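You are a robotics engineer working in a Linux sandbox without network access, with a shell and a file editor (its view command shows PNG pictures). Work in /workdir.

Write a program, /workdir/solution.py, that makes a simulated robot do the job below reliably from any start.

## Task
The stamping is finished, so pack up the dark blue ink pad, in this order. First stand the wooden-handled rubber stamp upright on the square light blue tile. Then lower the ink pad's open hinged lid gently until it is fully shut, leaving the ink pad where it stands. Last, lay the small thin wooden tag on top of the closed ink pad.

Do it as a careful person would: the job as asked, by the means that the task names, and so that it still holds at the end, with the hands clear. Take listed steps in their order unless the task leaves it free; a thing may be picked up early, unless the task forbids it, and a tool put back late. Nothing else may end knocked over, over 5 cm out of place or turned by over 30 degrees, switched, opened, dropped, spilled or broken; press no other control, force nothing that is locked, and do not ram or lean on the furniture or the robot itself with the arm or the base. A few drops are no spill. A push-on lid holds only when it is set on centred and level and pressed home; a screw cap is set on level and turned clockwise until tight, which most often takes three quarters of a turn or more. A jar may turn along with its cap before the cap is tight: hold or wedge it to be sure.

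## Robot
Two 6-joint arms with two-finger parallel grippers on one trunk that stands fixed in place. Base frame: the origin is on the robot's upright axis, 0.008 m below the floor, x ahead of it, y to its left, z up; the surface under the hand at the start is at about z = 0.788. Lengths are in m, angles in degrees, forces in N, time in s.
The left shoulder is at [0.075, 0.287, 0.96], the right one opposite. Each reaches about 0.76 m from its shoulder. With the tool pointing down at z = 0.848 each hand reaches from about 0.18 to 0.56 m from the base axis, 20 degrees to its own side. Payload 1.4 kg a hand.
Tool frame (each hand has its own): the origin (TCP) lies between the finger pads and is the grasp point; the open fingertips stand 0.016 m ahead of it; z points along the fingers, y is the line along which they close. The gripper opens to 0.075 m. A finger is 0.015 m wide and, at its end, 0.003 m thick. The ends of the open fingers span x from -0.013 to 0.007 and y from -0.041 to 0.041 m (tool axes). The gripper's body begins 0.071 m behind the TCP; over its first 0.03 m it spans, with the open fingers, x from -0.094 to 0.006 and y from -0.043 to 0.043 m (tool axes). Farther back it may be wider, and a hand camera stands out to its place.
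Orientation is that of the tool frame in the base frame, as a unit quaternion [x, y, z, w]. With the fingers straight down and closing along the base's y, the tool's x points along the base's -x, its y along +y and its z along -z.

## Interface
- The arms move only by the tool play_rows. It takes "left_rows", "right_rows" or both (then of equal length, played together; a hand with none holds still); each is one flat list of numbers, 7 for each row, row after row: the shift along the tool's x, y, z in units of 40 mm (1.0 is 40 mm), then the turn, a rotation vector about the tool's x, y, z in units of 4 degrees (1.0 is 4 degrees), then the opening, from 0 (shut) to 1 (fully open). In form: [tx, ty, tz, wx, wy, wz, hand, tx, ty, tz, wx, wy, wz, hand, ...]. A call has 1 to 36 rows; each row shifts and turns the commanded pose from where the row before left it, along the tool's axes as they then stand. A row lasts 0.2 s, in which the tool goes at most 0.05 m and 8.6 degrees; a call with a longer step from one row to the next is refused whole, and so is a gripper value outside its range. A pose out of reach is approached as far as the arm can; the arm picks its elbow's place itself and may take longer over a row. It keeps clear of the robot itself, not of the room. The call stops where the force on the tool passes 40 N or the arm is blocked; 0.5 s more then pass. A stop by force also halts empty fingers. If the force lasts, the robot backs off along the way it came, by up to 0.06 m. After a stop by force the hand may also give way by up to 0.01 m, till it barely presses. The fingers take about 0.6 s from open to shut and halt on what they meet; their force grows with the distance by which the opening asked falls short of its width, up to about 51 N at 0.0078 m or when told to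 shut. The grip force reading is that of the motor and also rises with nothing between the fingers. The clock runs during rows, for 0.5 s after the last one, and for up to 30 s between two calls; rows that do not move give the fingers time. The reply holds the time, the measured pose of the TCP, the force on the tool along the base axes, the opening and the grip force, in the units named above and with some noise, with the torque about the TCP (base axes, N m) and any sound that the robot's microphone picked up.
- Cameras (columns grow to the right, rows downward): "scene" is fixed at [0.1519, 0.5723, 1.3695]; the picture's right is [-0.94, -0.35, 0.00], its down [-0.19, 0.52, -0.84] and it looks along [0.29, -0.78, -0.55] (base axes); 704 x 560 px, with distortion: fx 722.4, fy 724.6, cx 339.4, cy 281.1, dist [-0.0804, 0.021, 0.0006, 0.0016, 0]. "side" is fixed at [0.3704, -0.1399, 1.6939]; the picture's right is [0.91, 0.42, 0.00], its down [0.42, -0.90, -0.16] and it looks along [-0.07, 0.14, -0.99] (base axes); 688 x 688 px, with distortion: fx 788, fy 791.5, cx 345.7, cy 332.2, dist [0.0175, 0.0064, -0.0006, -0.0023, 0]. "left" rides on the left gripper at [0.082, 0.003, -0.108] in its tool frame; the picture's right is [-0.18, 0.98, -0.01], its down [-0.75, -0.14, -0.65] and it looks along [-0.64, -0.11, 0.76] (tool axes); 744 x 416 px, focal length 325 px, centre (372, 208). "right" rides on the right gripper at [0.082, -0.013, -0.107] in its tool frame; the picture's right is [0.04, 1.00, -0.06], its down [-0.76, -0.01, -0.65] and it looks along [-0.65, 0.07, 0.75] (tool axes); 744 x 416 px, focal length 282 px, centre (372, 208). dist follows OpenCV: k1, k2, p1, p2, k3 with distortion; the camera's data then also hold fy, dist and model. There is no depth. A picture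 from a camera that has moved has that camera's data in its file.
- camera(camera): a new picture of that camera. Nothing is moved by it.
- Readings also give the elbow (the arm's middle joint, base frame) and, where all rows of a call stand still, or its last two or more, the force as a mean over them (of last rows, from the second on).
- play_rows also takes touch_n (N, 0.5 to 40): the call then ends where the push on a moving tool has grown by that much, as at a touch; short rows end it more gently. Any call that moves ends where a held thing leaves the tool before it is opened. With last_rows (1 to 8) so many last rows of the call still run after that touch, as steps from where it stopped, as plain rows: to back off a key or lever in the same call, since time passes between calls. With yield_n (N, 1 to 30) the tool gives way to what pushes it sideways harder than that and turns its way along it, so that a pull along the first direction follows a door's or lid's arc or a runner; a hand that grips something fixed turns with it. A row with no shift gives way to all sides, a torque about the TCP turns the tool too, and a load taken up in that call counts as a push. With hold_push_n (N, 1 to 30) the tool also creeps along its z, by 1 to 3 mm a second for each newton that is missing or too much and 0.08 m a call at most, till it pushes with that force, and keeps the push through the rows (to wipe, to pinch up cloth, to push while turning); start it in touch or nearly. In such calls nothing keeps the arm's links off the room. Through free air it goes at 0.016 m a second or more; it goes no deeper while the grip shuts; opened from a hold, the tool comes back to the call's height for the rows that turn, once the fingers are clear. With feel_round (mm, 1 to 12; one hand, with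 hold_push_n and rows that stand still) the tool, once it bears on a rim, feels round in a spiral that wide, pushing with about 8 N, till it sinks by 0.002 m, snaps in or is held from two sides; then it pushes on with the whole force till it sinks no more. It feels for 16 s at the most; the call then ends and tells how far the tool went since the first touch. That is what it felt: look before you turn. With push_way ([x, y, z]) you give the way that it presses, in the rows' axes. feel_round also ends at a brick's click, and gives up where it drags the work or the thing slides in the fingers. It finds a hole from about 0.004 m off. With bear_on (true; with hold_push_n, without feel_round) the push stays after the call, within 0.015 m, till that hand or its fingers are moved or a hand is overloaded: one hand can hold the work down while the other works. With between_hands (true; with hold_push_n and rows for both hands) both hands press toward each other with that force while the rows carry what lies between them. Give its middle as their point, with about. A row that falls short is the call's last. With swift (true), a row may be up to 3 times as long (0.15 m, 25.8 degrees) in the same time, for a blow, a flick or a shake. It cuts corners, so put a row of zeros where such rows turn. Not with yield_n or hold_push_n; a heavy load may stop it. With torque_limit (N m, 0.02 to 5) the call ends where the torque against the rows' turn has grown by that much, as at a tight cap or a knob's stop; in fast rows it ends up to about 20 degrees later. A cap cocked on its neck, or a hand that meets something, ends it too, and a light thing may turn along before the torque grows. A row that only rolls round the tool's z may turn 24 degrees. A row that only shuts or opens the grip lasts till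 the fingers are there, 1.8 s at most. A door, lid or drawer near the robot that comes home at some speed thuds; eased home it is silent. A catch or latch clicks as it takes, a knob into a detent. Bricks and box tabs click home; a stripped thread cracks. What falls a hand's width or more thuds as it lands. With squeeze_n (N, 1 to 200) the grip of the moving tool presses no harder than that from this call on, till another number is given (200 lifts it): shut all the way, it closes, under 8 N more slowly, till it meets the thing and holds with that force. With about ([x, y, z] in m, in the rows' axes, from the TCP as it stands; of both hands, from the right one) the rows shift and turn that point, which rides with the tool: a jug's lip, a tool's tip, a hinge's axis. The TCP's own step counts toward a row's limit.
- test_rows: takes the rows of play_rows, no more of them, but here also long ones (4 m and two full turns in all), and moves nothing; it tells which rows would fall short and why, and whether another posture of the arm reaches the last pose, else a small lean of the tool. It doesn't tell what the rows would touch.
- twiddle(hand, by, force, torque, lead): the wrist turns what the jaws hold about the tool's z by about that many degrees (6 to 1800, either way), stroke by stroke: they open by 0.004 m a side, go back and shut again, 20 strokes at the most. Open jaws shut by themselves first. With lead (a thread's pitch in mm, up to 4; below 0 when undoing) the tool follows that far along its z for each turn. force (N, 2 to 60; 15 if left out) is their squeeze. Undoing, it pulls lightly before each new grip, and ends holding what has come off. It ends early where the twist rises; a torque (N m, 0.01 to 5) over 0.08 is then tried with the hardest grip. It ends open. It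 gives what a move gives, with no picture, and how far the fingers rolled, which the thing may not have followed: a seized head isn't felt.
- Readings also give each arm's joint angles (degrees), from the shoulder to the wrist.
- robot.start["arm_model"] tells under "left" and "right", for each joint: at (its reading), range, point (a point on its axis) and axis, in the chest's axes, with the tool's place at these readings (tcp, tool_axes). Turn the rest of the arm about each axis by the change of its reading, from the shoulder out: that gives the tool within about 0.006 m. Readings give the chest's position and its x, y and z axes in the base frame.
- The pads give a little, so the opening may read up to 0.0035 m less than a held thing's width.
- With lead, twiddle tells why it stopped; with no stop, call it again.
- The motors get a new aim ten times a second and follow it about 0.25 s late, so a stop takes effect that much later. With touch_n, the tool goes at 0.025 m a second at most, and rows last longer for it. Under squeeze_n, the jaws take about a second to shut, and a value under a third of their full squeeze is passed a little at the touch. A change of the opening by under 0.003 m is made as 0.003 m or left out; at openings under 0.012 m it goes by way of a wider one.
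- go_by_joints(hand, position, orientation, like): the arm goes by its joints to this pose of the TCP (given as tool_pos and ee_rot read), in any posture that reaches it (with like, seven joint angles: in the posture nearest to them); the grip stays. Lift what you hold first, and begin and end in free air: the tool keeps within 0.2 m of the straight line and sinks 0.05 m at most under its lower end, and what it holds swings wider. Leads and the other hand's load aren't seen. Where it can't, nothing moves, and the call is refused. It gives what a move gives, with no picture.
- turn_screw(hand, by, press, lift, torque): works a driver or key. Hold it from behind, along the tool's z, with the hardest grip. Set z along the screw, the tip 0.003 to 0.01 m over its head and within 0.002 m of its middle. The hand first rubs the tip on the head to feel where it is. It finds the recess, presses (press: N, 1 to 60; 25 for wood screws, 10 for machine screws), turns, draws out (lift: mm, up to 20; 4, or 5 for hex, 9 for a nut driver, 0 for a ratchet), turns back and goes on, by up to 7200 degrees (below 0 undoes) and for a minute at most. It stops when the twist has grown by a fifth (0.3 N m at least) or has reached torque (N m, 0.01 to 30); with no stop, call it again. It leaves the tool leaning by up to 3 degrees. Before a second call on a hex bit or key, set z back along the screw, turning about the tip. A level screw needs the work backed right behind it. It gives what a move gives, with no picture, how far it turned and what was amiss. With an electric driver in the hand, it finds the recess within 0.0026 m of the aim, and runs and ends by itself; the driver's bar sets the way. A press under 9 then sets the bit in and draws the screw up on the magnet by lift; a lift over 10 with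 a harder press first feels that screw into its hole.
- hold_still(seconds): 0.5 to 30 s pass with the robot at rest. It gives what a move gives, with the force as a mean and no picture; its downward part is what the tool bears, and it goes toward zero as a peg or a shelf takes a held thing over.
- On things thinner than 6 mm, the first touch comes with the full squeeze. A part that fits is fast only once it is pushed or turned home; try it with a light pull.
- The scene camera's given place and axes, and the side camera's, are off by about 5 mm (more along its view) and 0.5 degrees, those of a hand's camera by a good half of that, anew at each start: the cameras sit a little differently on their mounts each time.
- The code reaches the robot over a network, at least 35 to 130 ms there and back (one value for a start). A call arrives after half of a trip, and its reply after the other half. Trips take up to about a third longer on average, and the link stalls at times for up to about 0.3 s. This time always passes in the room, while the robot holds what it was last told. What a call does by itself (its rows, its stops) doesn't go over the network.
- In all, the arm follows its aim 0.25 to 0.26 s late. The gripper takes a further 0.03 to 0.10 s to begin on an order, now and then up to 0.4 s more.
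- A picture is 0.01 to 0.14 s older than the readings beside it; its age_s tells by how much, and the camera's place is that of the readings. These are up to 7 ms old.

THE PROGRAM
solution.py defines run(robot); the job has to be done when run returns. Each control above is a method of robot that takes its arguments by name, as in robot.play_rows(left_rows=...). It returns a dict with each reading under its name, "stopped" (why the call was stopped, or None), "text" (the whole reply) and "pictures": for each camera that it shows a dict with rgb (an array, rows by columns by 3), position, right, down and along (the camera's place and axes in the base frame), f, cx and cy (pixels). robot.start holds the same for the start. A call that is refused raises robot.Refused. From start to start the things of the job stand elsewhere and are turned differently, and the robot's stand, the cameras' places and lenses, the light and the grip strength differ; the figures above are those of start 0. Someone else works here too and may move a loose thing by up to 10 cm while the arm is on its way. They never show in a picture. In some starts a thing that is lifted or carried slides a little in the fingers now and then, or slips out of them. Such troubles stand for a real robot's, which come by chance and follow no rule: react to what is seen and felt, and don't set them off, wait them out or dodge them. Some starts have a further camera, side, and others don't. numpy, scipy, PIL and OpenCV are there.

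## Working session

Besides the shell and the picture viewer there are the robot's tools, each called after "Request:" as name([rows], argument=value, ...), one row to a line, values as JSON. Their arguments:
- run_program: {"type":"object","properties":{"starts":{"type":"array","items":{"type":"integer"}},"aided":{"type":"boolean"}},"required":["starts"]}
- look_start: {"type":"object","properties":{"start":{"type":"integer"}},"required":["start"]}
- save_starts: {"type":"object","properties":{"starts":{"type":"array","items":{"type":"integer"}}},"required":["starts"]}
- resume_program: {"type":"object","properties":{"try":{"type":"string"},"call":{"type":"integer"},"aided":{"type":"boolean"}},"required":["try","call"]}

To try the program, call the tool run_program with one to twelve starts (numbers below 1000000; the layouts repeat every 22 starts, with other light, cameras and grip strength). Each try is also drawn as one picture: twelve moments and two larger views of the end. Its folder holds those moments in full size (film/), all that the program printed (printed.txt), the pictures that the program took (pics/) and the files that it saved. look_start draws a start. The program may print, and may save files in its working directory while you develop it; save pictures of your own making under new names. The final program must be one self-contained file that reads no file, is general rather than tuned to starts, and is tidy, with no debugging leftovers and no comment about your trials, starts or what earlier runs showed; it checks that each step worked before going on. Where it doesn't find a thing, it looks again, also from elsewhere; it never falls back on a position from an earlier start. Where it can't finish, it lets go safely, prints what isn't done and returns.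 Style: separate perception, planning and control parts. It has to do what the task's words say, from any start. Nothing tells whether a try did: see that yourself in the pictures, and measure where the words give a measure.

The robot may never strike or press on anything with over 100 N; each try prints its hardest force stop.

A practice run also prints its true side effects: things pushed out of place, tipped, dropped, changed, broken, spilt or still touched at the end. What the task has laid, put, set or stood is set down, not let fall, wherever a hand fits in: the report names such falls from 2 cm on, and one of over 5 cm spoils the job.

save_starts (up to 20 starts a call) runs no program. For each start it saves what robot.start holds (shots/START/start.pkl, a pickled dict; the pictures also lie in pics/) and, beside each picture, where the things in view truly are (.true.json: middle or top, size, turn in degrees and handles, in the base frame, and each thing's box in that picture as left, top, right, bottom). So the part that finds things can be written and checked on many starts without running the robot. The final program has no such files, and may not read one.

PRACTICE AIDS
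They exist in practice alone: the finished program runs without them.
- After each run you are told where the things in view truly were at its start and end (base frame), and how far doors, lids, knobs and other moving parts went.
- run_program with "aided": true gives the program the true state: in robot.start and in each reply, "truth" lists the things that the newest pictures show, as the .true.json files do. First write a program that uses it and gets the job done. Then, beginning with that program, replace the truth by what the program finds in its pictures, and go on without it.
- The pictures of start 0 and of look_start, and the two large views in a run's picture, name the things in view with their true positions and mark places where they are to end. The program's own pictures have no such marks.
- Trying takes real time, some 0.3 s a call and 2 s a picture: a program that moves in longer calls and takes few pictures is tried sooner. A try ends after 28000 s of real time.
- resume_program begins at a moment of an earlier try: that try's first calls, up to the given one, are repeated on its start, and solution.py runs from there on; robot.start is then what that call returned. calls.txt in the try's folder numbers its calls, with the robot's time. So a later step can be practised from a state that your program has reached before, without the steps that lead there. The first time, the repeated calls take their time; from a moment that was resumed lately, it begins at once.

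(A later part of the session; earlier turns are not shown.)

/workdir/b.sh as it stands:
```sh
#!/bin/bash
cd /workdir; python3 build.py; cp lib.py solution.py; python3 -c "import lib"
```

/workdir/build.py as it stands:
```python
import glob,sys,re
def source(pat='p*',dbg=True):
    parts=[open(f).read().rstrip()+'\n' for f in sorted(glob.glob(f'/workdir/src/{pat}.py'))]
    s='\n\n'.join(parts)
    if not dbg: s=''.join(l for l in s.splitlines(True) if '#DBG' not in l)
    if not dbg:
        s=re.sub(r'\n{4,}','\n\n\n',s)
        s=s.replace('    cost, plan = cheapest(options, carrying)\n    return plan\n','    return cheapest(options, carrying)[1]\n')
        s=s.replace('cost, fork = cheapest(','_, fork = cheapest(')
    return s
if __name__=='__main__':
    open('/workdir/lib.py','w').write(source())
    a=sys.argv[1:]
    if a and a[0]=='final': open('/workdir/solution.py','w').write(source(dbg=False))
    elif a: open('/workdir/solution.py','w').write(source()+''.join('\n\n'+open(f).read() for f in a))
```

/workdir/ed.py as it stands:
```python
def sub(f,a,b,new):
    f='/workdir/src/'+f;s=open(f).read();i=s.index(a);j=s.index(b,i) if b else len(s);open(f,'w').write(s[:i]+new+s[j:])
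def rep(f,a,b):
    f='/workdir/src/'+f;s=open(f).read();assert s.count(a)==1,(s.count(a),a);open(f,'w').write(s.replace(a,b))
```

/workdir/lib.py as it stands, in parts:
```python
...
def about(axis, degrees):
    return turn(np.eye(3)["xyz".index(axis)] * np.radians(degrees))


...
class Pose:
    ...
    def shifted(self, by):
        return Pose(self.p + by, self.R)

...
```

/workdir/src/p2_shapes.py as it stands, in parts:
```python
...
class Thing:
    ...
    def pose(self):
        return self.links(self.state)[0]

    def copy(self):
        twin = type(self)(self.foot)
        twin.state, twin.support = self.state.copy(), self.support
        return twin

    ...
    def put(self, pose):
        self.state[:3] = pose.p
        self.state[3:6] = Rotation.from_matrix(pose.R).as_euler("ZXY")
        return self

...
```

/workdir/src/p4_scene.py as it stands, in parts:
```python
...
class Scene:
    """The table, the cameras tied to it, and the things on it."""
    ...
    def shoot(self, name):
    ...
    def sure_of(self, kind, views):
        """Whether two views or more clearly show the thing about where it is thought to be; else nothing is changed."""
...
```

View /workdir/runs/040_start70/film.png

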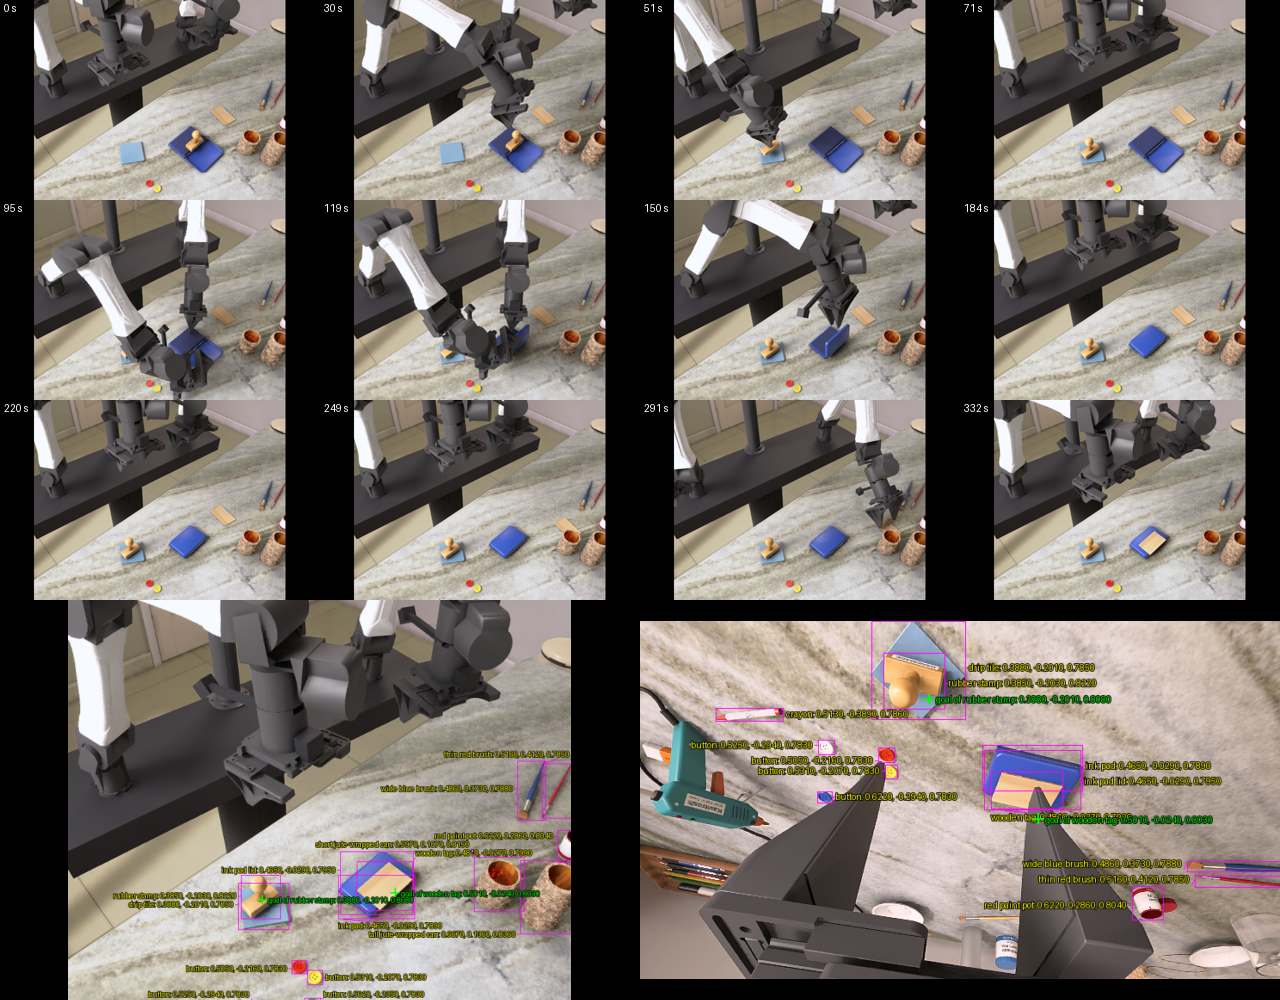

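Request:
run_program(starts=[81,82,83,84,85,86,87,88,89,90,91])

```text
start 81: the program ran to its end; ended at 221 s after 140 calls; force stops 0; side effects: none; picture: runs/041_start81/film.png
truly, at the start (base frame, m): rubber stamp middle [0.552, -0.086, 0.826], turned -86.0 degrees; drip tile middle [0.395, -0.274, 0.781], turned -135.0 degrees; ink pad lid middle [0.568, -0.085, 0.822], turned to 90.7 degrees (shut 0.0, open 180.0); wooden tag middle [0.332, 0.068, 0.779], turned 79.0 degrees; ink pad middle [0.526, -0.088, 0.785], turned -86.0 degrees; button middle [0.598, -0.281, 0.78], turned -121.0 degrees; button middle [0.581, -0.321, 0.78], turned -81.0 degrees; button middle [0.55, -0.376, 0.78], turned 57.0 degrees; button middle [0.607, -0.306, 0.78], turned 48.0 degrees; short jute-wrapped can middle [0.642, 0.015, 0.81], turned -99.0 degrees; wide blue brush middle [0.555, 0.325, 0.784], turned -83.0 degrees
truly, at the end (base frame, m): rubber stamp middle [0.394, -0.276, 0.818], turned -61.0 degrees; drip tile middle [0.395, -0.274, 0.781], turned -135.0 degrees; ink pad lid middle [0.529, -0.088, 0.791], turned to -0.0 degrees (shut 0.0, open 180.0); wooden tag middle [0.54, -0.085, 0.795], turned 94.0 degrees; ink pad middle [0.529, -0.088, 0.785], turned -86.0 degrees; wide blue brush middle [0.555, 0.325, 0.784], turned -83.0 degrees; button middle [0.598, -0.281, 0.78], turned -121.0 degrees; button middle [0.581, -0.321, 0.78], turned -81.0 degrees; button middle [0.607, -0.306, 0.78], turned 48.0 degrees; short jute-wrapped can middle [0.642, 0.015, 0.81], turned -99.0 degrees; button middle [0.55, -0.376, 0.78], turned 57.0 degrees; thin red brush middle [0.594, 0.366, 0.781], turned -82.0 degrees; tall jute-wrapped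 can middle [0.716, 0.106, 0.834], turned -76.0 degrees; button middle [0.662, -0.314, 0.78], turned 0.0 degrees; red paint pot middle [0.712, 0.232, 0.8], turned -112.0 degrees
truly, parts that move: ink pad lid turns from 0 (shut) to 180 (open) degrees: 90.7 at the start, -0 to 92.5 on the way, -0 at the end; glue gun trigger turns from 0 (shut) to 24 (open) degrees: -0 at the start, -0 to -0 on the way, -0 at the end
The stamp stands on the tile, the ink pad is shut and the tag lies on it.

start 82: the program ran to its end; ended at 231 s after 141 calls; force stops 0; side effects: none; picture: runs/041_start82/film.png
truly, at the start (base frame, m): rubber stamp middle [0.481, -0.063, 0.823], turned -91.0 degrees; drip tile middle [0.391, -0.174, 0.778], turned -150.0 degrees; ink pad lid middle [0.497, -0.063, 0.819], turned to 90.7 degrees (shut 0.0, open 180.0); wooden tag middle [0.373, 0.043, 0.776], turned 136.0 degrees; ink pad middle [0.455, -0.062, 0.781], turned -91.0 degrees; button middle [0.489, -0.207, 0.776], turned -37.0 degrees; button middle [0.493, -0.251, 0.776], turned 12.0 degrees; button middle [0.487, -0.286, 0.776], turned -16.0 degrees; button middle [0.504, -0.303, 0.776], turned 141.0 degrees; crayon middle [0.485, -0.423, 0.779], turned -110.0 degrees; button middle [0.55, -0.332, 0.776], turned -2.0 degrees; loaded hot glue stick middle [0.592, -0.448, 0.878], slid to 0.0 (shut 0.0, open 0.046); tall jute-wrapped can middle [0.584, 0.093, 0.829], turned -94.0 degrees; hot glue gun middle [0.631, -0.421, 0.827], turned 35.0 degrees; glue gun trigger middle [0.635, -0.417, 0.81], turned to -0.0 degrees (shut 0.0, open 24.0); wide blue brush middle [0.506, 0.355, 0.781], turned -78.0 degrees
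truly, at the end (base frame, m): rubber stamp middle [0.39, -0.175, 0.815], turned -91.0 degrees; drip tile middle [0.391, -0.174, 0.778], turned -150.0 degrees; ink pad lid middle [0.46, -0.062, 0.788], turned to 0.0 degrees (shut 0.0, open 180.0); wooden tag middle [0.47, -0.063, 0.792], turned 88.0 degrees; ink pad middle [0.46, -0.062, 0.781], turned -91.0 degrees; button middle [0.489, -0.207, 0.776], turned -37.0 degrees; button middle [0.493, -0.251, 0.776], turned 12.0 degrees; tall jute-wrapped can middle [0.584, 0.093, 0.829], turned -94.0 degrees; button middle [0.487, -0.286, 0.776], turned -16.0 degrees; button middle [0.504, -0.303, 0.776], turned 141.0 degrees; wide blue brush middle [0.506, 0.355, 0.781], turned -78.0 degrees; short jute-wrapped can middle [0.641, 0.016, 0.807], turned -95.0 degrees; button middle [0.55, -0.332, 0.776], turned -2.0 degrees
truly, parts that move: ink pad lid turns from 0 (shut) to 180 (open) degrees: 90.7 at the start, -0 to 93.4 on the way, 0 at the end; loaded hot glue stick slides from 0 (shut) to 46 (open) mm: 0 at the start, 0 to 0 on the way, 0 at the end; glue gun trigger turns from 0 (shut) to 24 (open) degrees: -0 at the start, -0 to -0 on the way, -0 at the end
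The stamp stands on the tile, the ink pad is shut and the tag lies on it.

start 83: the program ran to its end; ended at 369 s after 233 calls; force stops 0; side effects: none; picture: runs/041_start83/film.png
truly, at the start (base frame, m): rubber stamp middle [0.683, -0.051, 0.831], turned -91.0 degrees; drip tile middle [0.561, -0.164, 0.786], turned -111.0 degrees; ink pad lid middle [0.729, -0.052, 0.786], turned to 180.0 degrees (shut 0.0, open 180.0); wooden tag middle [0.489, 0.053, 0.785], turned -112.0 degrees; ink pad middle [0.656, -0.051, 0.79], turned -91.0 degrees
truly, at the end (base frame, m): rubber stamp middle [0.56, -0.164, 0.823], turned -95.0 degrees; drip tile middle [0.561, -0.164, 0.786], turned -111.0 degrees; ink pad lid middle [0.659, -0.05, 0.797], turned to 0.0 degrees (shut 0.0, open 180.0); wooden tag middle [0.678, -0.054, 0.8], turned -136.0 degrees; ink pad middle [0.659, -0.05, 0.79], turned -90.0 degrees; crayon middle [0.672, -0.435, 0.787], turned -133.0 degrees
truly, parts that move: ink pad lid turns from 0 (shut) to 180 (open) degrees: 180 at the start, -0 to 180 on the way, 0 at the end; glue gun trigger turns from 0 (shut) to 24 (open) degrees: -0 at the start, -0 to -0 on the way, -0 at the end; loaded hot glue stick slides from 0 (shut) to 46 (open) mm: 0 at the start, 0 to 0 on the way, 0 at the end
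Setback: the tag is no longer where it was
Setback: the tag is not to be seen
The stamp stands on the tile, the ink pad is shut and the tag lies on it.

start 84: the program ran to its end; ended at 295 s after 191 calls; force stops 0; side effects: none; picture: runs/041_start84/film.png
truly, at the start (base frame, m): rubber stamp middle [0.57, -0.002, 0.836], turned -87.0 degrees; drip tile middle [0.437, -0.093, 0.791], turned 178.0 degrees; ink pad lid middle [0.615, 0.0, 0.791], turned to 180.0 degrees (shut 0.0, open 180.0); wooden tag middle [0.539, 0.199, 0.79], turned -42.0 degrees; ink pad middle [0.543, -0.004, 0.795], turned -87.0 degrees; button middle [0.605, -0.148, 0.79], turned -59.0 degrees; button middle [0.596, -0.188, 0.79], turned 9.0 degrees; wide blue brush middle [0.567, 0.414, 0.794], turned -81.0 degrees; button middle [0.576, -0.272, 0.79], turned 69.0 degrees
truly, at the end (base frame, m): rubber stamp middle [0.435, -0.094, 0.828], turned -90.0 degrees; drip tile middle [0.437, -0.093, 0.791], turned 178.0 degrees; ink pad lid middle [0.544, -0.002, 0.801], turned to -0.0 degrees (shut 0.0, open 180.0); wooden tag middle [0.559, 0.0, 0.805], turned -76.0 degrees; ink pad middle [0.544, -0.002, 0.795], turned -86.0 degrees; wide blue brush middle [0.567, 0.414, 0.794], turned -81.0 degrees; button middle [0.576, -0.272, 0.79], turned 69.0 degrees; crayon middle [0.591, -0.344, 0.792], turned -91.0 degrees; button middle [0.596, -0.188, 0.79], turned 9.0 degrees; thin red brush middle [0.612, 0.436, 0.791], turned -73.0 degrees; button middle [0.605, -0.148, 0.79], turned -59.0 degrees; button middle [0.663, -0.341, 0.79], turned 95.0 degrees; hot glue gun middle [0.707, -0.364, 0.84], turned 111.0 degrees; loaded hot glue stick middle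 [0.724, -0.407, 0.892], slid to 0.0 (shut 0.0, open 0.046); eraser middle [0.67, -0.481, 0.794], turned -117.0 degrees
truly, parts that move: ink pad lid turns from 0 (shut) to 180 (open) degrees: 180 at the start, 0 to 180 on the way, -0 at the end; glue gun trigger turns from 0 (shut) to 24 (open) degrees: -0 at the start, -0 to -0 on the way, -0 at the end; loaded hot glue stick slides from 0 (shut) to 46 (open) mm: 0 at the start, 0 to 0 on the way, 0 at the end
The stamp stands on the tile, the ink pad is shut and the tag lies on it.

start 85: the program ran to its end; ended at 342 s after 210 calls; force stops 0; side effects: none; picture: runs/041_start85/film.png
truly, at the start (base frame, m): rubber stamp middle [0.732, -0.079, 0.833], turned -97.0 degrees; drip tile middle [0.541, 0.008, 0.788], turned -10.0 degrees; ink pad lid middle [0.751, -0.081, 0.829], turned to 95.4 degrees (shut 0.0, open 180.0); wooden tag middle [0.714, 0.06, 0.786], turned -33.0 degrees; ink pad middle [0.706, -0.076, 0.792], turned -97.0 degrees
truly, at the end (base frame, m): rubber stamp middle [0.541, 0.008, 0.825], turned -99.0 degrees; drip tile middle [0.541, 0.008, 0.788], turned -10.0 degrees; ink pad lid middle [0.707, -0.076, 0.798], turned to 0.0 degrees (shut 0.0, open 180.0); wooden tag middle [0.716, -0.078, 0.802], turned 31.0 degrees; ink pad middle [0.707, -0.076, 0.792], turned -97.0 degrees; button middle [0.72, -0.275, 0.786], turned -7.0 degrees; tall jute-wrapped can middle [0.814, 0.042, 0.842], turned -155.0 degrees; button middle [0.709, -0.355, 0.786], turned 123.0 degrees; button middle [0.769, -0.281, 0.786], turned 37.0 degrees
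truly, parts that move: ink pad lid turns from 0 (shut) to 180 (open) degrees: 95.4 at the start, -0 to 95.6 on the way, 0 at the end; glue gun trigger turns from 0 (shut) to 24 (open) degrees: -0 at the start, -0 to -0 on the way, -0 at the end
The stamp stands on the tile, the ink pad is shut and the tag lies on it.

start 86: the program ran to its end; ended at 376 s after 228 calls; force stops 0; side effects: none; picture: runs/041_start86/film.png
truly, at the start (base frame, m): rubber stamp middle [0.559, 0.001, 0.825], turned -84.0 degrees; drip tile middle [0.417, -0.12, 0.78], turned 173.0 degrees; ink pad lid middle [0.575, 0.002, 0.821], turned to 90.7 degrees (shut 0.0, open 180.0); wooden tag middle [0.373, 0.054, 0.778], turned 111.0 degrees; ink pad middle [0.533, -0.002, 0.784], turned -84.0 degrees; button middle [0.605, -0.175, 0.778], turned 19.0 degrees; short jute-wrapped can middle [0.646, 0.103, 0.81], turned -75.0 degrees; button middle [0.579, -0.274, 0.778], turned 15.0 degrees
truly, at the end (base frame, m): rubber stamp middle [0.413, -0.122, 0.817], turned -80.0 degrees; drip tile middle [0.417, -0.12, 0.78], turned 173.0 degrees; ink pad lid middle [0.536, -0.002, 0.79], turned to -0.0 degrees (shut 0.0, open 180.0); wooden tag middle [0.557, 0.001, 0.794], turned 104.0 degrees; ink pad middle [0.536, -0.002, 0.784], turned -84.0 degrees; wide blue brush middle [0.481, 0.437, 0.783], turned -65.0 degrees; button middle [0.579, -0.274, 0.778], turned 15.0 degrees; thin red brush middle [0.595, 0.442, 0.78], turned -94.0 degrees; button middle [0.62, -0.263, 0.778], turned 36.0 degrees; eraser middle [0.603, -0.482, 0.783], turned -69.0 degrees; button middle [0.605, -0.175, 0.778], turned 19.0 degrees; crayon middle [0.656, -0.351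, 0.781], turned -103.0 degrees; button middle [0.667, -0.255, 0.778], turned 125.0 degrees; red paint pot middle [0.679, 0.39, 0.799], turned -128.0 degrees; short jute-wrapped can middle [0.646, 0.103, 0.81], turned -75.0 degrees
truly, parts that move: ink pad lid turns from 0 (shut) to 180 (open) degrees: 90.7 at the start, -0 to 93 on the way, -0 at the end; glue gun trigger turns from 0 (shut) to 24 (open) degrees: -0 at the start, -0 to -0 on the way, -0 at the end
Setback: a move was cut short: stopped in row 7 (left hand): the held thing left the tool; the commanded pose is now the measured one
Setback: the tag is no longer where it was
Setback: a move was cut short: stopped in row 15 (left hand): the held thing left the tool; the commanded pose is now the measured one
Setback: the tag is not to be seen
The stamp stands on the tile, the ink pad is shut and the tag lies on it.

start 87: the program ran to its end; ended at 284 s after 179 calls; force stops 0; side effects: none; picture: runs/041_start87/film.png
truly, at the start (base frame, m): rubber stamp middle [0.498, -0.098, 0.826], turned -95.0 degrees; drip tile middle [0.397, -0.217, 0.78], turned 15.0 degrees; ink pad lid middle [0.544, -0.102, 0.78], turned to 180.0 degrees (shut 0.0, open 180.0); wooden tag middle [0.509, 0.045, 0.779], turned 7.0 degrees; ink pad middle [0.471, -0.096, 0.784], turned -95.0 degrees; button middle [0.493, -0.359, 0.779], turned -63.0 degrees; tall jute-wrapped can middle [0.586, 0.028, 0.834], turned -75.0 degrees; crayon middle [0.446, -0.447, 0.781], turned -58.0 degrees; button middle [0.557, -0.347, 0.779], turned -34.0 degrees; button middle [0.591, -0.302, 0.779], turned -119.0 degrees; button middle [0.535, -0.4, 0.779], turned 53.0 degrees; button middle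 [0.563, -0.41, 0.779], turned -14.0 degrees; short jute-wrapped can middle [0.654, -0.038, 0.813], turned -90.0 degrees; hot glue gun middle [0.571, -0.463, 0.83], turned 141.0 degrees
truly, at the end (base frame, m): rubber stamp middle [0.392, -0.219, 0.818], turned -88.0 degrees; drip tile middle [0.397, -0.217, 0.78], turned 15.0 degrees; ink pad lid middle [0.473, -0.093, 0.791], turned to -0.0 degrees (shut 0.0, open 180.0); wooden tag middle [0.486, -0.093, 0.795], turned -80.0 degrees; ink pad middle [0.473, -0.093, 0.784], turned -93.0 degrees; tall jute-wrapped can middle [0.586, 0.028, 0.834], turned -75.0 degrees; button middle [0.493, -0.359, 0.779], turned -63.0 degrees; wide blue brush middle [0.529, 0.375, 0.784], turned -125.0 degrees
truly, parts that move: ink pad lid turns from 0 (shut) to 180 (open) degrees: 180 at the start, -0 to 180 on the way, -0 at the end; glue gun trigger turns from 0 (shut) to 24 (open) degrees: -0 at the start, -0 to -0 on the way, -0 at the end; loaded hot glue stick slides from 0 (shut) to 46 (open) mm: 0 at the start, 0 to 0 on the way, 0 at the end
The stamp stands on the tile, the ink pad is shut and the tag lies on it.

start 88: the program ran to its end; ended at 225 s after 139 calls; force stops 0; side effects: none; picture: runs/041_start88/film.png
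truly, at the start (base frame, m): rubber stamp middle [0.495, 0.007, 0.837], turned -83.0 degrees; drip tile middle [0.337, -0.086, 0.791], turned 54.0 degrees; ink pad lid middle [0.511, 0.009, 0.833], turned to 90.7 degrees (shut 0.0, open 180.0); wooden tag middle [0.335, 0.065, 0.79], turned 175.0 degrees; ink pad middle [0.469, 0.004, 0.795], turned -83.0 degrees; short jute-wrapped can middle [0.579, 0.104, 0.821], turned -88.0 degrees; button middle [0.536, -0.248, 0.79], turned 60.0 degrees; button middle [0.516, -0.287, 0.79], turned 161.0 degrees; button middle [0.582, -0.181, 0.79], turned -2.0 degrees; button middle [0.592, -0.254, 0.79], turned 33.0 degrees
truly, at the end (base frame, m): rubber stamp middle [0.335, -0.088, 0.829], turned -50.0 degrees; drip tile middle [0.338, -0.086, 0.791], turned 54.0 degrees; ink pad lid middle [0.47, 0.004, 0.802], turned to 0.0 degrees (shut 0.0, open 180.0); wooden tag middle [0.484, 0.005, 0.806], turned 97.0 degrees; ink pad middle [0.47, 0.004, 0.795], turned -83.0 degrees; short jute-wrapped can middle [0.579, 0.104, 0.821], turned -88.0 degrees; button middle [0.536, -0.248, 0.79], turned 60.0 degrees; button middle [0.516, -0.287, 0.79], turned 161.0 degrees; button middle [0.582, -0.181, 0.79], turned -2.0 degrees; button middle [0.592, -0.254, 0.79], turned 33.0 degrees; button middle [0.63, -0.147, 0.79], turned -98.0 degrees
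truly, parts that move: ink pad lid turns from 0 (shut) to 180 (open) degrees: 90.7 at the start, -0 to 94.1 on the way, 0 at the end; glue gun trigger turns from 0 (shut) to 24 (open) degrees: -0 at the start, -0 to -0 on the way, -0 at the end; loaded hot glue stick slides from 0 (shut) to 46 (open) mm: 0 at the start, 0 to 0 on the way, 0 at the end
The stamp stands on the tile, the ink pad is shut and the tag lies on it.

start 89: the program ran to its end; ended at 244 s after 150 calls; force stops 0; side effects: none; picture: runs/041_start89/film.png
truly, at the start (base frame, m): rubber stamp middle [0.54, -0.109, 0.829], turned -97.0 degrees; drip tile middle [0.356, -0.157, 0.784], turned 34.0 degrees; ink pad lid middle [0.556, -0.111, 0.825], turned to 90.7 degrees (shut 0.0, open 180.0); wooden tag middle [0.41, 0.026, 0.782], turned -63.0 degrees; ink pad middle [0.514, -0.106, 0.788], turned -97.0 degrees; button middle [0.513, -0.353, 0.783], turned 94.0 degrees; button middle [0.565, -0.347, 0.783], turned -56.0 degrees; button middle [0.595, -0.25, 0.783], turned -109.0 degrees; crayon middle [0.511, -0.455, 0.785], turned -145.0 degrees; button middle [0.567, -0.412, 0.783], turned 107.0 degrees; button middle [0.582, -0.39, 0.783], turned -30.0 degrees
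truly, at the end (base frame, m): rubber stamp middle [0.354, -0.158, 0.821], turned -99.0 degrees; drip tile middle [0.356, -0.157, 0.784], turned 34.0 degrees; ink pad lid middle [0.515, -0.106, 0.794], turned to 0.0 degrees (shut 0.0, open 180.0); wooden tag middle [0.535, -0.107, 0.798], turned -97.0 degrees; ink pad middle [0.515, -0.106, 0.788], turned -97.0 degrees; button middle [0.513, -0.353, 0.783], turned 94.0 degrees; crayon middle [0.511, -0.455, 0.785], turned -145.0 degrees; button middle [0.565, -0.347, 0.783], turned -56.0 degrees; button middle [0.567, -0.412, 0.783], turned 107.0 degrees; button middle [0.582, -0.39, 0.783], turned -30.0 degrees; button middle [0.595, -0.25, 0.783], turned -109.0 degrees; wide blue brush middle [0.61, 0.321, 0.787], turned -85.0 degrees; hot glue gun middle [0.634, -0.513, 0.833], turned 83.0 degrees; loaded hot glue stick middle [0.628, -0.56, 0.885], slid to 0.0 (shut 0.0, open 0.046); glue gun trigger middle [0.634, -0.507, 0.816], turned to -0.0 degrees (shut 0.0, open 24.0); thin red brush middle [0.661, 0.315, 0.784], turned -93.0 degrees
truly, parts that move: ink pad lid turns from 0 (shut) to 180 (open) degrees: 90.7 at the start, 0 to 93.5 on the way, 0 at the end; loaded hot glue stick slides from 0 (shut) to 46 (open) mm: 0 at the start, 0 to 0 on the way, 0 at the end; glue gun trigger turns from 0 (shut) to 24 (open) degrees: -0 at the start, -0 to -0 on the way, -0 at the end
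The stamp stands on the tile, the ink pad is shut and the tag lies on it.

start 90: the program ran to its end; ended at 284 s after 176 calls; force stops 0; side effects: none; picture: runs/041_start90/film.png
truly, at the start (base frame, m): rubber stamp middle [0.555, -0.06, 0.824], turned -87.0 degrees; drip tile middle [0.363, -0.11, 0.779], turned 78.0 degrees; ink pad lid middle [0.571, -0.059, 0.821], turned to 90.7 degrees (shut 0.0, open 180.0); wooden tag middle [0.407, 0.061, 0.778], turned 47.0 degrees; ink pad middle [0.528, -0.061, 0.783], turned -87.0 degrees; button middle [0.553, -0.274, 0.778], turned 19.0 degrees; button middle [0.577, -0.261, 0.778], turned -18.0 degrees; button middle [0.572, -0.324, 0.778], turned 99.0 degrees; button middle [0.593, -0.298, 0.778], turned -36.0 degrees; tall jute-wrapped can middle [0.636, 0.083, 0.834], turned -92.0 degrees
truly, at the end (base frame, m): rubber stamp middle [0.362, -0.11, 0.817], turned -86.0 degrees; drip tile middle [0.363, -0.109, 0.779], turned 78.0 degrees; ink pad lid middle [0.53, -0.061, 0.79], turned to -0.0 degrees (shut 0.0, open 180.0); wooden tag middle [0.544, -0.06, 0.793], turned 92.0 degrees; ink pad middle [0.53, -0.061, 0.783], turned -88.0 degrees; button middle [0.553, -0.274, 0.778], turned 19.0 degrees; wide blue brush middle [0.569, 0.369, 0.782], turned -86.0 degrees; button middle [0.572, -0.324, 0.778], turned 99.0 degrees; button middle [0.577, -0.261, 0.778], turned -18.0 degrees; button middle [0.593, -0.298, 0.778], turned -36.0 degrees; crayon middle [0.586, -0.445, 0.78], turned -116.0 degrees; thin red brush middle [0.606, 0.377, 0.779], turned -88.0 degrees; eraser middle [0.57, -0.554, 0.782], turned -43.0 degrees; button middle [0.644, -0.392, 0.778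], turned 103.0 degrees; red paint cap middle [0.679, 0.322, 0.782], turned -112.0 degrees; sponge middle [0.604, 0.593, 0.792]
truly, parts that move: ink pad lid turns from 0 (shut) to 180 (open) degrees: 90.7 at the start, -0 to 91 on the way, -0 at the end; glue gun trigger turns from 0 (shut) to 24 (open) degrees: -0 at the start, -0 to -0 on the way, -0 at the end
Setback: the tag is no longer where it was
The stamp stands on the tile, the ink pad is shut and the tag lies on it.

start 91: the program ran to its end; ended at 285 s after 169 calls; force stops 0; side effects: none; picture: runs/041_start91/film.png
truly, at the start (base frame, m): rubber stamp middle [0.507, -0.034, 0.826], turned -84.0 degrees; drip tile middle [0.321, 0.043, 0.781], turned 146.0 degrees; ink pad lid middle [0.523, -0.032, 0.822], turned to 90.7 degrees (shut 0.0, open 180.0); wooden tag middle [0.524, 0.135, 0.779], turned -38.0 degrees; ink pad middle [0.481, -0.036, 0.784], turned -84.0 degrees; wide blue brush middle [0.474, 0.355, 0.784], turned -80.0 degrees; button middle [0.521, -0.284, 0.779], turned -82.0 degrees; button middle [0.556, -0.273, 0.779], turned -2.0 degrees; red paint pot middle [0.611, 0.284, 0.8], turned -71.0 degrees; tall jute-wrapped can middle [0.665, 0.179, 0.835], turned -137.0 degrees; crayon middle [0.538, -0.369, 0.782], turned -139.0 degrees; button middle [0.628, -0.22, 0.779], turned -35.0 degrees; thin red brush middle [0.537, 0.404, 0.781], turned -80.0 degrees; button middle [0.635, -0.244, 0.779], turned 95.0 degrees; short jute-wrapped can middle [0.666, 0.064, 0.811], turned -38.0 degrees; button middle [0.609, -0.33, 0.779], turned 117.0 degrees
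truly, at the end (base frame, m): rubber stamp middle [0.321, 0.042, 0.818], turned -33.0 degrees; drip tile middle [0.321, 0.044, 0.781], turned 146.0 degrees; ink pad lid middle [0.482, -0.037, 0.791], turned to 0.0 degrees (shut 0.0, open 180.0); wooden tag middle [0.504, -0.035, 0.795], turned -75.0 degrees; ink pad middle [0.482, -0.037, 0.784], turned -84.0 degrees; wide blue brush middle [0.474, 0.355, 0.784], turned -80.0 degrees; button middle [0.521, -0.284, 0.779], turned -82.0 degrees; crayon middle [0.538, -0.369, 0.782], turned -139.0 degrees; thin red brush middle [0.537, 0.404, 0.781], turned -80.0 degrees; button middle [0.556, -0.273, 0.779], turned -2.0 degrees; red paint pot middle [0.611, 0.284, 0.8], turned -71.0 degrees; button middle [0.609, -0.33, 0.779], turned 117.0 degrees; hot glue gun middle [0.648, -0.448, 0.83], turned 135.0 degrees; glue gun trigger middle [0.644, -0.444, 0.813], turned to -0.0 degrees (shut 0.0, open 24.0); button middle [0.628, -0.22, 0.779], turned -35.0 degrees; button middle [0.635, -0.244, 0.779], turned 95.0 degrees
truly, parts that move: ink pad lid turns from 0 (shut) to 180 (open) degrees: 90.7 at the start, -0 to 94.4 on the way, 0 at the end; glue gun trigger turns from 0 (shut) to 24 (open) degrees: -0 at the start, -0 to -0 on the way, -0 at the end
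Setback: the tag is not to be seen
The stamp stands on the tile, the ink pad is shut and the tag lies on it.
```

```bash
cd /workdir && grep -n -A16 "def look(self" src/p4_scene.py; grep -n -A26 "def survey" src/p8_job.py | cut -c1-220; grep -n -A12 "^class Tag" src/p2_shapes.py; grep -n -A12 "def refit(self" src/p4_scene.py | cut -c1-260; cat s2.py; for s in 76 83 86 89 91 70 71 84; do d=$(ls -d runs/04?_start$s); echo $s $(ls $d/pics | grep -c side.png); done
```

```text
81:    def look(self, arms, fixed=True):
82-        """New views; that of a hand also tells where the hand truly is."""
83-        views = [self.shoot(name) for name in self.fixed if fixed]
84-        for arm in arms:
85-            view = self.shoot(arm.side)
86-            before = arm.pose  #DBG
87-            view.matches = (register(self.references, view, self.z, (0.004, 0.015))
88-                            or register(self.references, view, self.z, (0.015, 0.05)))
89-            if view.matches:
90-                self.learn_from(view)
91-                views.append(view)
92-            dbg('look', arm.side, getattr(view, 'dbg', [0])[-1], view.matches is not None, arm.pose.minus(before) * np.repeat((1000, 57.3), 3))  #DBG
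93-        return views
94-
95-    def ground(self, kind, point):
96-        """The height of what would bear a thing of this kind at the point."""
97-        pad, tile = self.things.get(Pad), self.things.get(Tile)
67:    def survey(self):
68-        """Find all things, from more and more places until sure of them; at first and after a setback from all."""
69-        scene, views, self.unseen = self.scene, [], set(Scene.KINDS)
70-        stations = lookout_order(scene)
71-        for station in stations:
72-            travel({arm: lookout(arm, scene.z, station) for arm in self.arms}, gaps=[FULL_GAP])
73-            dbg_truth(self.arms[0].reply)  #DBG
74-            last = station == stations[-1]
75-            if scene.references:
76-                views += scene.look(self.arms, fixed=last or not views)
77-            else:
78-                views += [scene.shoot(name) for name in (HANDS if views else (*scene.fixed, *HANDS))]
79-                views = scene.calibrate(views) if last else views
80-            if last:
81-                self.unseen = {kind for kind in Scene.KINDS if not scene.find(kind, views)}
82-                scene.map_clutter(views)
83-            elif not self.in_doubt and all(scene.sure_of(kind, views) for kind in Scene.KINDS):
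84-                self.unseen = set()
85-                break
86-        self.in_doubt = False
87-
88-    def approach(self, waiting, gaps):
89-        """Bring hands down from above to where they wait; a hand without work stands aside."""
90-        z = self.scene.z
91-        self.scene.tried += waiting.values()
92-        idle = {arm: lookout(arm, z, PARKED) for arm in self.arms if arm not in waiting}
93-        if idle:
144:class Tag(Thing):
145-    name, hue = "tag", WOOD
146-    LENGTH, WIDTH, THICK = 0.080, 0.050, 0.003
147-    HOVER = 0.013
148-    solids = [slab(LENGTH, WIDTH, 0.001, THICK)]
149-    BLOBS = (((THICK,), 0.016),)
150-
151-    @classmethod
152-    def postures(cls):
153-        return [cls((0, 0, 0), yaw) for yaw in range(0, 180, 15)]
154-
155-
156-class Tile(Thing):
104:    def refit(self, kind, views, held_at=None, guesses=None):
105-        """Whether the views show the thing about where it is thought to be; if so its place is brought up to date."""
106-        freedom = np.array(kind.RESTING if held_at is None else kind.HELD, float)
107-        freedom[Thing.SIZE] = 0.003
108-        fits = [confirmed(guess, views, self.others(kind), freedom, held_at) for guess in guesses or [self[kind]]]
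109-        if len(fits) > 1: dbg('variants', [f and '%.0f:%.2f+%.2f' % (f.state[7] * 57.3, f.support, f.colour) for f in fits])  #DBG
110-        found = max(filter(None, fits), key=lambda fit: fit.support + fit.colour, default=None)
111-        dbg('refit', kind.name, found and (found.pose.minus(self.things[kind].pose) * np.repeat((1000, 57.3), 3), 's%.2f c%.2f lid %.1f' % (found.support, found.colour, np.degrees(found.state[7]))))  #DBG
112-        self.things[kind] = found or self.things[kind]
113-        return found is not None
114-
115-    def refit_held(self, kind, views, tool, hold):
116-        """The tool's pose in the frame of the thing that it holds, which may have slid in the fingers."""
import sys,re,glob
# condensed log: s2.py run [level] [step filter]
d=sorted(glob.glob('/workdir/runs/*'+sys.argv[1]))[-1];lev=int(sys.argv[2]) if sys.argv[2:] else 0;flt=sys.argv[3] if sys.argv[3:] else ''
last={};on=not flt;out=[]
for l in open(d+'/dbg.txt'):
    l=re.sub(r'\s+',' ',l.replace('array','').replace('np.float64','')).strip().replace('[ ','[').replace(', ',' ').replace('([','[').replace('])',']').replace("'",'')
    if l.startswith('===='):
        on=flt in l
        if on and 'withdraw' not in l: out.append('\n'+l)
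    elif not on: continue
    elif l.startswith('TRUE'):
        ch=[p.strip() for p in l[4:].split('|') if p.strip() and last.get(p.split()[0])!=p.strip()]
        for p in ch: last[p.split()[0]]=p
        if ch and lev>0: out.append('{'+re.sub(r'lid \[.*?\]','lid',' '.join(ch)).replace('[0.','[.').replace(' 0.',' .')+'}')
    elif l.startswith('t '):
        if lev>1: out.append('\n'+re.sub(r' lag \[.*?\]','',l))
        elif re.search('heard|short|stop',l): out.append('<'+l.split()[2]+' '+l.split('gap')[1]+'>')
    elif l.startswith('miss'):
        if lev>1: out.append(l[:l.index(']')+1])
    elif l.startswith('look'):
        if lev>1: out.append(l)
        elif 'False' in l: out.append('NOREG')
        elif lev>0 and max(abs(float(x)) for x in l[l.index('[')+1:-1].split()[:3])>2.5: out.append('look['+' '.join(l[l.index('[')+1:-1].split()[:3])+']')
    elif lev>0 or re.match('SETB|transfer|fork|clasps|press|refit.*None|search.*None',l): out.append(l)
print(d.split('/')[-1],' '.join(out))
76 22
83 25
86 26
89 18
91 20
70 23
71 22
84 20
```

```bash
cd /workdir && python3 - <<'EOF'
from ed import *
rep('p4_scene.py','''        for arm in arms:
            view = self.shoot(arm.side)
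            before = arm.pose  #DBG
''','''        for view in [self.shoot(arm.side) for arm in arms]:
            arm = self.arms[view.name]; before = arm.pose  #DBG
''')
rep('p4_scene.py','"""New views; that of a hand also tells where the hand truly is."""','"""New views of one moment; that of a hand also tells where the hand truly is."""')
rep('p8_job.py','''            elif not self.in_doubt and all(scene.sure_of(kind, views) for kind in Scene.KINDS):
                self.unseen = set()
                break
''','''            elif not self.in_doubt:
                self.unseen = {kind for kind in Scene.KINDS if kind in self.unseen and not scene.sure_of(kind, views)}
            if not self.unseen:
                break
''')
rep('p2_shapes.py','''        return [cls((0, 0, 0), yaw) for yaw in range(0, 180, 15)]

''','''        return [cls((0, 0, 0), yaw) for yaw in range(0, 180, 15)]

    def variants(self):
        """So light a thing may have slid a little on what bears it."""
        slides = [about("z", yaw) @ (0.014, 0, 0) for yaw in range(0, 360, 90)]
        return [self] + [self.copy().put(self.pose.shifted(by)) for by in slides]

''')
EOF
./b.sh && echo built
```

```text
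built
```

Request:
run_program(starts=[76,91,83,89], aided=true)

```text
start 76: the program ran to its end; ended at 278 s after 164 calls; force stops 0; side effects: none; picture: runs/042_start76/film.png
truly, at the start (base frame, m): rubber stamp middle [0.504, -0.05, 0.828], turned -89.0 degrees; drip tile middle [0.294, -0.039, 0.783], turned -168.0 degrees; ink pad lid middle [0.551, -0.05, 0.783], turned to 180.0 degrees (shut 0.0, open 180.0); wooden tag middle [0.458, 0.153, 0.782], turned -4.0 degrees; ink pad middle [0.478, -0.051, 0.787], turned -89.0 degrees; button middle [0.537, -0.233, 0.782], turned -52.0 degrees; button middle [0.54, -0.284, 0.782], turned -51.0 degrees; tall jute-wrapped can middle [0.589, 0.101, 0.835], turned -138.0 degrees; button middle [0.583, -0.258, 0.782], turned 23.0 degrees; button middle [0.578, -0.299, 0.782], turned 79.0 degrees; button middle [0.607, -0.331, 0.782], turned -47.0 degrees; short jute-wrapped can middle [0.645, 0.002, 0.815], turned -62.0 degrees
truly, at the end (base frame, m): rubber stamp middle [0.293, -0.036, 0.82], turned -109.0 degrees; drip tile middle [0.294, -0.04, 0.783], turned -168.0 degrees; ink pad lid middle [0.475, -0.05, 0.793], turned to 0.0 degrees (shut 0.0, open 180.0); wooden tag middle [0.491, -0.051, 0.797], turned -88.0 degrees; ink pad middle [0.475, -0.05, 0.787], turned -88.0 degrees; tall jute-wrapped can middle [0.589, 0.101, 0.835], turned -138.0 degrees; button middle [0.537, -0.233, 0.782], turned -52.0 degrees; button middle [0.54, -0.284, 0.782], turned -51.0 degrees; button middle [0.583, -0.258, 0.782], turned 23.0 degrees; button middle [0.578, -0.299, 0.782], turned 79.0 degrees; wide blue brush middle [0.495, 0.415, 0.786], turned -74.0 degrees; short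 jute-wrapped can middle [0.645, 0.002, 0.815], turned -62.0 degrees; button middle [0.607, -0.331, 0.782], turned -47.0 degrees; thin red brush middle [0.572, 0.392, 0.783], turned -77.0 degrees; red paint pot middle [0.706, 0.281, 0.803], turned -71.0 degrees; hot glue gun middle [0.652, -0.438, 0.832], turned 91.0 degrees
truly, parts that move: ink pad lid turns from 0 (shut) to 180 (open) degrees: 180 at the start, 0 to 180 on the way, 0 at the end; loaded hot glue stick slides from 0 (shut) to 46 (open) mm: 0 at the start, 0 to 0 on the way, 0 at the end; glue gun trigger turns from 0 (shut) to 24 (open) degrees: -0 at the start, -0 to -0 on the way, -0 at the end
The stamp stands on the tile, the ink pad is shut and the tag lies on it.

start 91: the program ran to its end; ended at 261 s after 150 calls; force stops 0; side effects: none; picture: runs/042_start91/film.png
truly, at the start (base frame, m): rubber stamp middle [0.507, -0.034, 0.826], turned -84.0 degrees; drip tile middle [0.321, 0.043, 0.781], turned 146.0 degrees; ink pad lid middle [0.523, -0.032, 0.822], turned to 90.7 degrees (shut 0.0, open 180.0); wooden tag middle [0.524, 0.135, 0.779], turned -38.0 degrees; ink pad middle [0.481, -0.036, 0.784], turned -84.0 degrees; wide blue brush middle [0.474, 0.355, 0.784], turned -80.0 degrees; button middle [0.521, -0.284, 0.779], turned -82.0 degrees; button middle [0.556, -0.273, 0.779], turned -2.0 degrees; red paint pot middle [0.611, 0.284, 0.8], turned -71.0 degrees; tall jute-wrapped can middle [0.665, 0.179, 0.835], turned -137.0 degrees; crayon middle [0.538, -0.369, 0.782], turned -139.0 degrees; button middle [0.628, -0.22, 0.779], turned -35.0 degrees; thin red brush middle [0.537, 0.404, 0.781], turned -80.0 degrees; button middle [0.635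, -0.244, 0.779], turned 95.0 degrees; short jute-wrapped can middle [0.666, 0.064, 0.811], turned -38.0 degrees; button middle [0.609, -0.33, 0.779], turned 117.0 degrees
truly, at the end (base frame, m): rubber stamp middle [0.32, 0.042, 0.818], turned -33.0 degrees; drip tile middle [0.321, 0.044, 0.781], turned 146.0 degrees; ink pad lid middle [0.483, -0.036, 0.791], turned to 0.0 degrees (shut 0.0, open 180.0); wooden tag middle [0.497, -0.034, 0.795], turned -73.0 degrees; ink pad middle [0.483, -0.036, 0.784], turned -84.0 degrees; wide blue brush middle [0.474, 0.355, 0.784], turned -80.0 degrees; button middle [0.521, -0.284, 0.779], turned -82.0 degrees; button middle [0.556, -0.273, 0.779], turned -2.0 degrees; red paint pot middle [0.611, 0.284, 0.8], turned -71.0 degrees; tall jute-wrapped can middle [0.665, 0.179, 0.835], turned -137.0 degrees; button middle [0.628, -0.22, 0.779], turned -35.0 degrees; crayon middle [0.538, -0.369, 0.782], turned -139.0 degrees; button middle [0.635, -0.244, 0.779], turned 95.0 degrees; thin red brush middle [0.537, 0.404, 0.781], turned -80.0 degrees; short jute-wrapped can middle [0.666, 0.064, 0.811], turned -38.0 degrees; button middle [0.609, -0.33, 0.779], turned 117.0 degrees
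truly, parts that move: ink pad lid turns from 0 (shut) to 180 (open) degrees: 90.7 at the start, 0 to 94.2 on the way, 0 at the end; glue gun trigger turns from 0 (shut) to 24 (open) degrees: -0 at the start, -0 to -0 on the way, -0 at the end
Setback: the tag is no longer where it was
The stamp stands on the tile, the ink pad is shut and the tag lies on it.

start 83: the program ran to its end; ended at 320 s after 195 calls; force stops 0; side effects: none; picture: runs/042_start83/film.png
truly, at the start (base frame, m): rubber stamp middle [0.683, -0.051, 0.831], turned -91.0 degrees; drip tile middle [0.561, -0.164, 0.786], turned -111.0 degrees; ink pad lid middle [0.729, -0.052, 0.786], turned to 180.0 degrees (shut 0.0, open 180.0); wooden tag middle [0.489, 0.053, 0.785], turned -112.0 degrees; ink pad middle [0.656, -0.051, 0.79], turned -91.0 degrees
truly, at the end (base frame, m): rubber stamp middle [0.559, -0.165, 0.823], turned -96.0 degrees; drip tile middle [0.561, -0.164, 0.786], turned -111.0 degrees; ink pad lid middle [0.659, -0.05, 0.797], turned to 0.0 degrees (shut 0.0, open 180.0); wooden tag middle [0.669, -0.051, 0.8], turned -159.0 degrees; ink pad middle [0.659, -0.05, 0.79], turned -90.0 degrees; button middle [0.701, -0.236, 0.785], turned -14.0 degrees
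truly, parts that move: ink pad lid turns from 0 (shut) to 180 (open) degrees: 180 at the start, -0 to 180 on the way, 0 at the end; glue gun trigger turns from 0 (shut) to 24 (open) degrees: -0 at the start, -0 to -0 on the way, -0 at the end; loaded hot glue stick slides from 0 (shut) to 46 (open) mm: 0 at the start, 0 to 0 on the way, 0 at the end
Setback: the tag is no longer where it was
The stamp stands on the tile, the ink pad is shut and the tag lies on it.

start 89: the program ran to its end; ended at 257 s after 149 calls; force stops 0; side effects: none; picture: runs/042_start89/film.png
truly, at the start (base frame, m): rubber stamp middle [0.54, -0.109, 0.829], turned -97.0 degrees; drip tile middle [0.356, -0.157, 0.784], turned 34.0 degrees; ink pad lid middle [0.556, -0.111, 0.825], turned to 90.7 degrees (shut 0.0, open 180.0); wooden tag middle [0.41, 0.026, 0.782], turned -63.0 degrees; ink pad middle [0.514, -0.106, 0.788], turned -97.0 degrees; button middle [0.513, -0.353, 0.783], turned 94.0 degrees; button middle [0.565, -0.347, 0.783], turned -56.0 degrees; button middle [0.595, -0.25, 0.783], turned -109.0 degrees; crayon middle [0.511, -0.455, 0.785], turned -145.0 degrees; button middle [0.567, -0.412, 0.783], turned 107.0 degrees; button middle [0.582, -0.39, 0.783], turned -30.0 degrees
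truly, at the end (base frame, m): rubber stamp middle [0.354, -0.159, 0.821], turned -99.0 degrees; drip tile middle [0.356, -0.157, 0.784], turned 34.0 degrees; ink pad lid middle [0.516, -0.107, 0.794], turned to -0.0 degrees (shut 0.0, open 180.0); wooden tag middle [0.527, -0.109, 0.798], turned -85.0 degrees; ink pad middle [0.516, -0.107, 0.788], turned -97.0 degrees; button middle [0.513, -0.353, 0.783], turned 94.0 degrees; button middle [0.595, -0.25, 0.783], turned -109.0 degrees; button middle [0.565, -0.347, 0.783], turned -56.0 degrees; wide blue brush middle [0.61, 0.321, 0.787], turned -85.0 degrees; tall jute-wrapped can middle [0.661, 0.012, 0.836], turned -75.0 degrees; button middle [0.582, -0.39, 0.783], turned -30.0 degrees; button middle [0.567, -0.412, 0.783], turned 107.0 degrees; crayon middle [0.511, -0.455, 0.785], turned -145.0 degrees; thin red brush middle [0.661, 0.315, 0.784], turned -93.0 degrees
truly, parts that move: ink pad lid turns from 0 (shut) to 180 (open) degrees: 90.7 at the start, -0 to 95.8 on the way, -0 at the end; loaded hot glue stick slides from 0 (shut) to 46 (open) mm: 0 at the start, 0 to 0 on the way, 0 at the end; glue gun trigger turns from 0 (shut) to 24 (open) degrees: -0 at the start, -0 to -0 on the way, -0 at the end
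Setback: the tag is no longer where it was
The stamp stands on the tile, the ink pad is shut and the tag lies on it.
```

```bash
cd /workdir && for s in 76 91 83 89; do python3 s2.py 042_start$s 1 | tail -1 | cut -c1-1300; echo; done; for s in 91 89; do python3 s2.py 042_start$s 1 | grep -m1 "lay_tag" | cut -c1-700; done
```

```text
==== survey {lid .0 tag [.487 -0.052 .797] (-88.0 0)} look[-2.9 -0.7 0.5] variants [0:0.79+0.75 None None None] refit ink pad ([0.5 -0.  0.  0.  0.  -0.1] s0.79 c0.75 lid 0.2) refit tile ([-0.2 -0.2 0.  0.  0.  0.4] s0.89 c0.68 lid 0.0) refit stamp ([0.1 -0.1 0.  0.  0.  -0.1] s0.90 c0.71 lid 0.0) variants [0:0.92+0.51 0:0.93+0.51 0:0.92+0.51 None 0:0.92+0.51] refit tag ([21.  -1.3 0.  0.  0.  -0.4] s0.93 c0.51 lid 0.0) {tag [.491 -0.051 .797] (-88.0 0)} variants [0:0.86+0.82 None None None] refit ink pad ([0.4 0.2 0.  0.  0.  -0. ] s0.86 c0.82 lid 0.5)

==== survey {tag [.493 -0.035 .795] (-72.0 0)} variants [1:0.77+0.68 None None None] refit ink pad ([0.5 -0.2 0.  0.  0.  -0. ] s0.77 c0.68 lid 1.3) refit tile ([0.4 0.3 0.  0.  0.  0.4] s0.87 c0.54 lid 0.0) refit stamp ([-0.1 -0.1 0.  0.  0.  -0.3] s0.97 c0.81 lid 0.0) variants [0:0.89+0.39 0:0.89+0.39 0:0.89+0.39 None None] refit tag ([18.2 1.7 0.  0.  0.  -2.9] s0.89 c0.39 lid 0.0) {tag [.497 -0.034 .795] (-73.0 0)} variants [1:0.84+0.77 None None None] refit ink pad ([0.4 -0.  0.  0.  0.  -0. ] s0.84 c0.77 lid 0.9)

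==== survey {tag [.666 -0.05 .8] (-161.0 0)} variants [1:0.78+0.71 None None None] refit ink pad ([0.2 0.1 0.  0.  0.  -0.1] s0.78 c0.71 lid 0.9) refit tile ([0.1 -0.1 0.  0.  0.  -0.1] s0.85 c0.56 lid 0.0) refit stamp ([-0.3 0.  0.  0.  0.  -0.3] s0.96 c0.77 lid 0.0) variants [0:1.00+0.60 0:1.00+0.60 0:1.00+0.60 0:1.00+0.60 0:1.00+0.60] refit tag ([14.8 -0.6 0.  0.  0.  3.9] s1.00 c0.60 lid 0.0) {tag [.669 -0.051 .8] (-159.0 0)} variants [1:0.82+0.72 None None None] refit ink pad ([0.2 0.  0.  0.  0.  -0.1] s0.82 c0.72 lid 1.0)

==== survey {tag [.526 -0.109 .798] (-85.0 0)} variants [1:0.84+0.71 None None None] refit ink pad ([-0.3 0.1 0.  0.  0.  0.1] s0.84 c0.71 lid 1.0) refit tile ([-0.2 0.  0.  0.  0.  -0.4] s0.80 c0.60 lid 0.0) refit stamp ([-0.1 -0.  0.  0.  0.  -0.1] s0.86 c0.61 lid 0.0) variants [0:1.00+0.48 0:1.00+0.48 0:1.00+0.48 None 0:1.00+0.48] refit tag ([17.5 -2.8 0.  0.  0.  -3.3] s1.00 c0.48 lid 0.0)

==== lay_tag transfer tag 0.25 (left [-1.1 0.  17.4] tilt 20 hd -38->-69 [475.  -40.1 790.2] 0 room 73 26) refit tag None SETBACK the tag is no longer where it was 
==== lay_tag transfer tag 0.07 (right [4.1 0.  17. ] tilt 10 hd -243->83 [507.3 -103.9 794.7] 0 room 49 36) refit tag None SETBACK the tag is no longer where it was 
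```

```bash
cd /workdir && cp lib.py lib42.py && python3 build.py final && python3 lint.py | tail -2 && python3 -c "import solution" && cp solution.py final2.py && diff final1.py final2.py; grep -c "DBG\|dbg\|truth\|open(" solution.py
```

```text
lines 2046 >120 0 >140 0
['open']
628a629,633
>     def variants(self):
>         """So light a thing may have slid a little on what bears it."""
>         slides = [about("z", yaw) @ (0.014, 0, 0) for yaw in range(0, 360, 90)]
>         return [self] + [self.copy().put(self.pose.shifted(by)) for by in slides]
> 
1094c1099
<         """New views; that of a hand also tells where the hand truly is."""
---
>         """New views of one moment; that of a hand also tells where the hand truly is."""
1096,1097c1101
<         for arm in arms:
<             view = self.shoot(arm.side)
---
>         for view in [self.shoot(arm.side) for arm in arms]:
1825,1826c1829,1831
<             elif not self.in_doubt and all(scene.sure_of(kind, views) for kind in Scene.KINDS):
<                 self.unseen = set()
---
>             elif not self.in_doubt:
>                 self.unseen = {kind for kind in Scene.KINDS if kind in self.unseen and not scene.sure_of(kind, views)}
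>             if not self.unseen:
0
```

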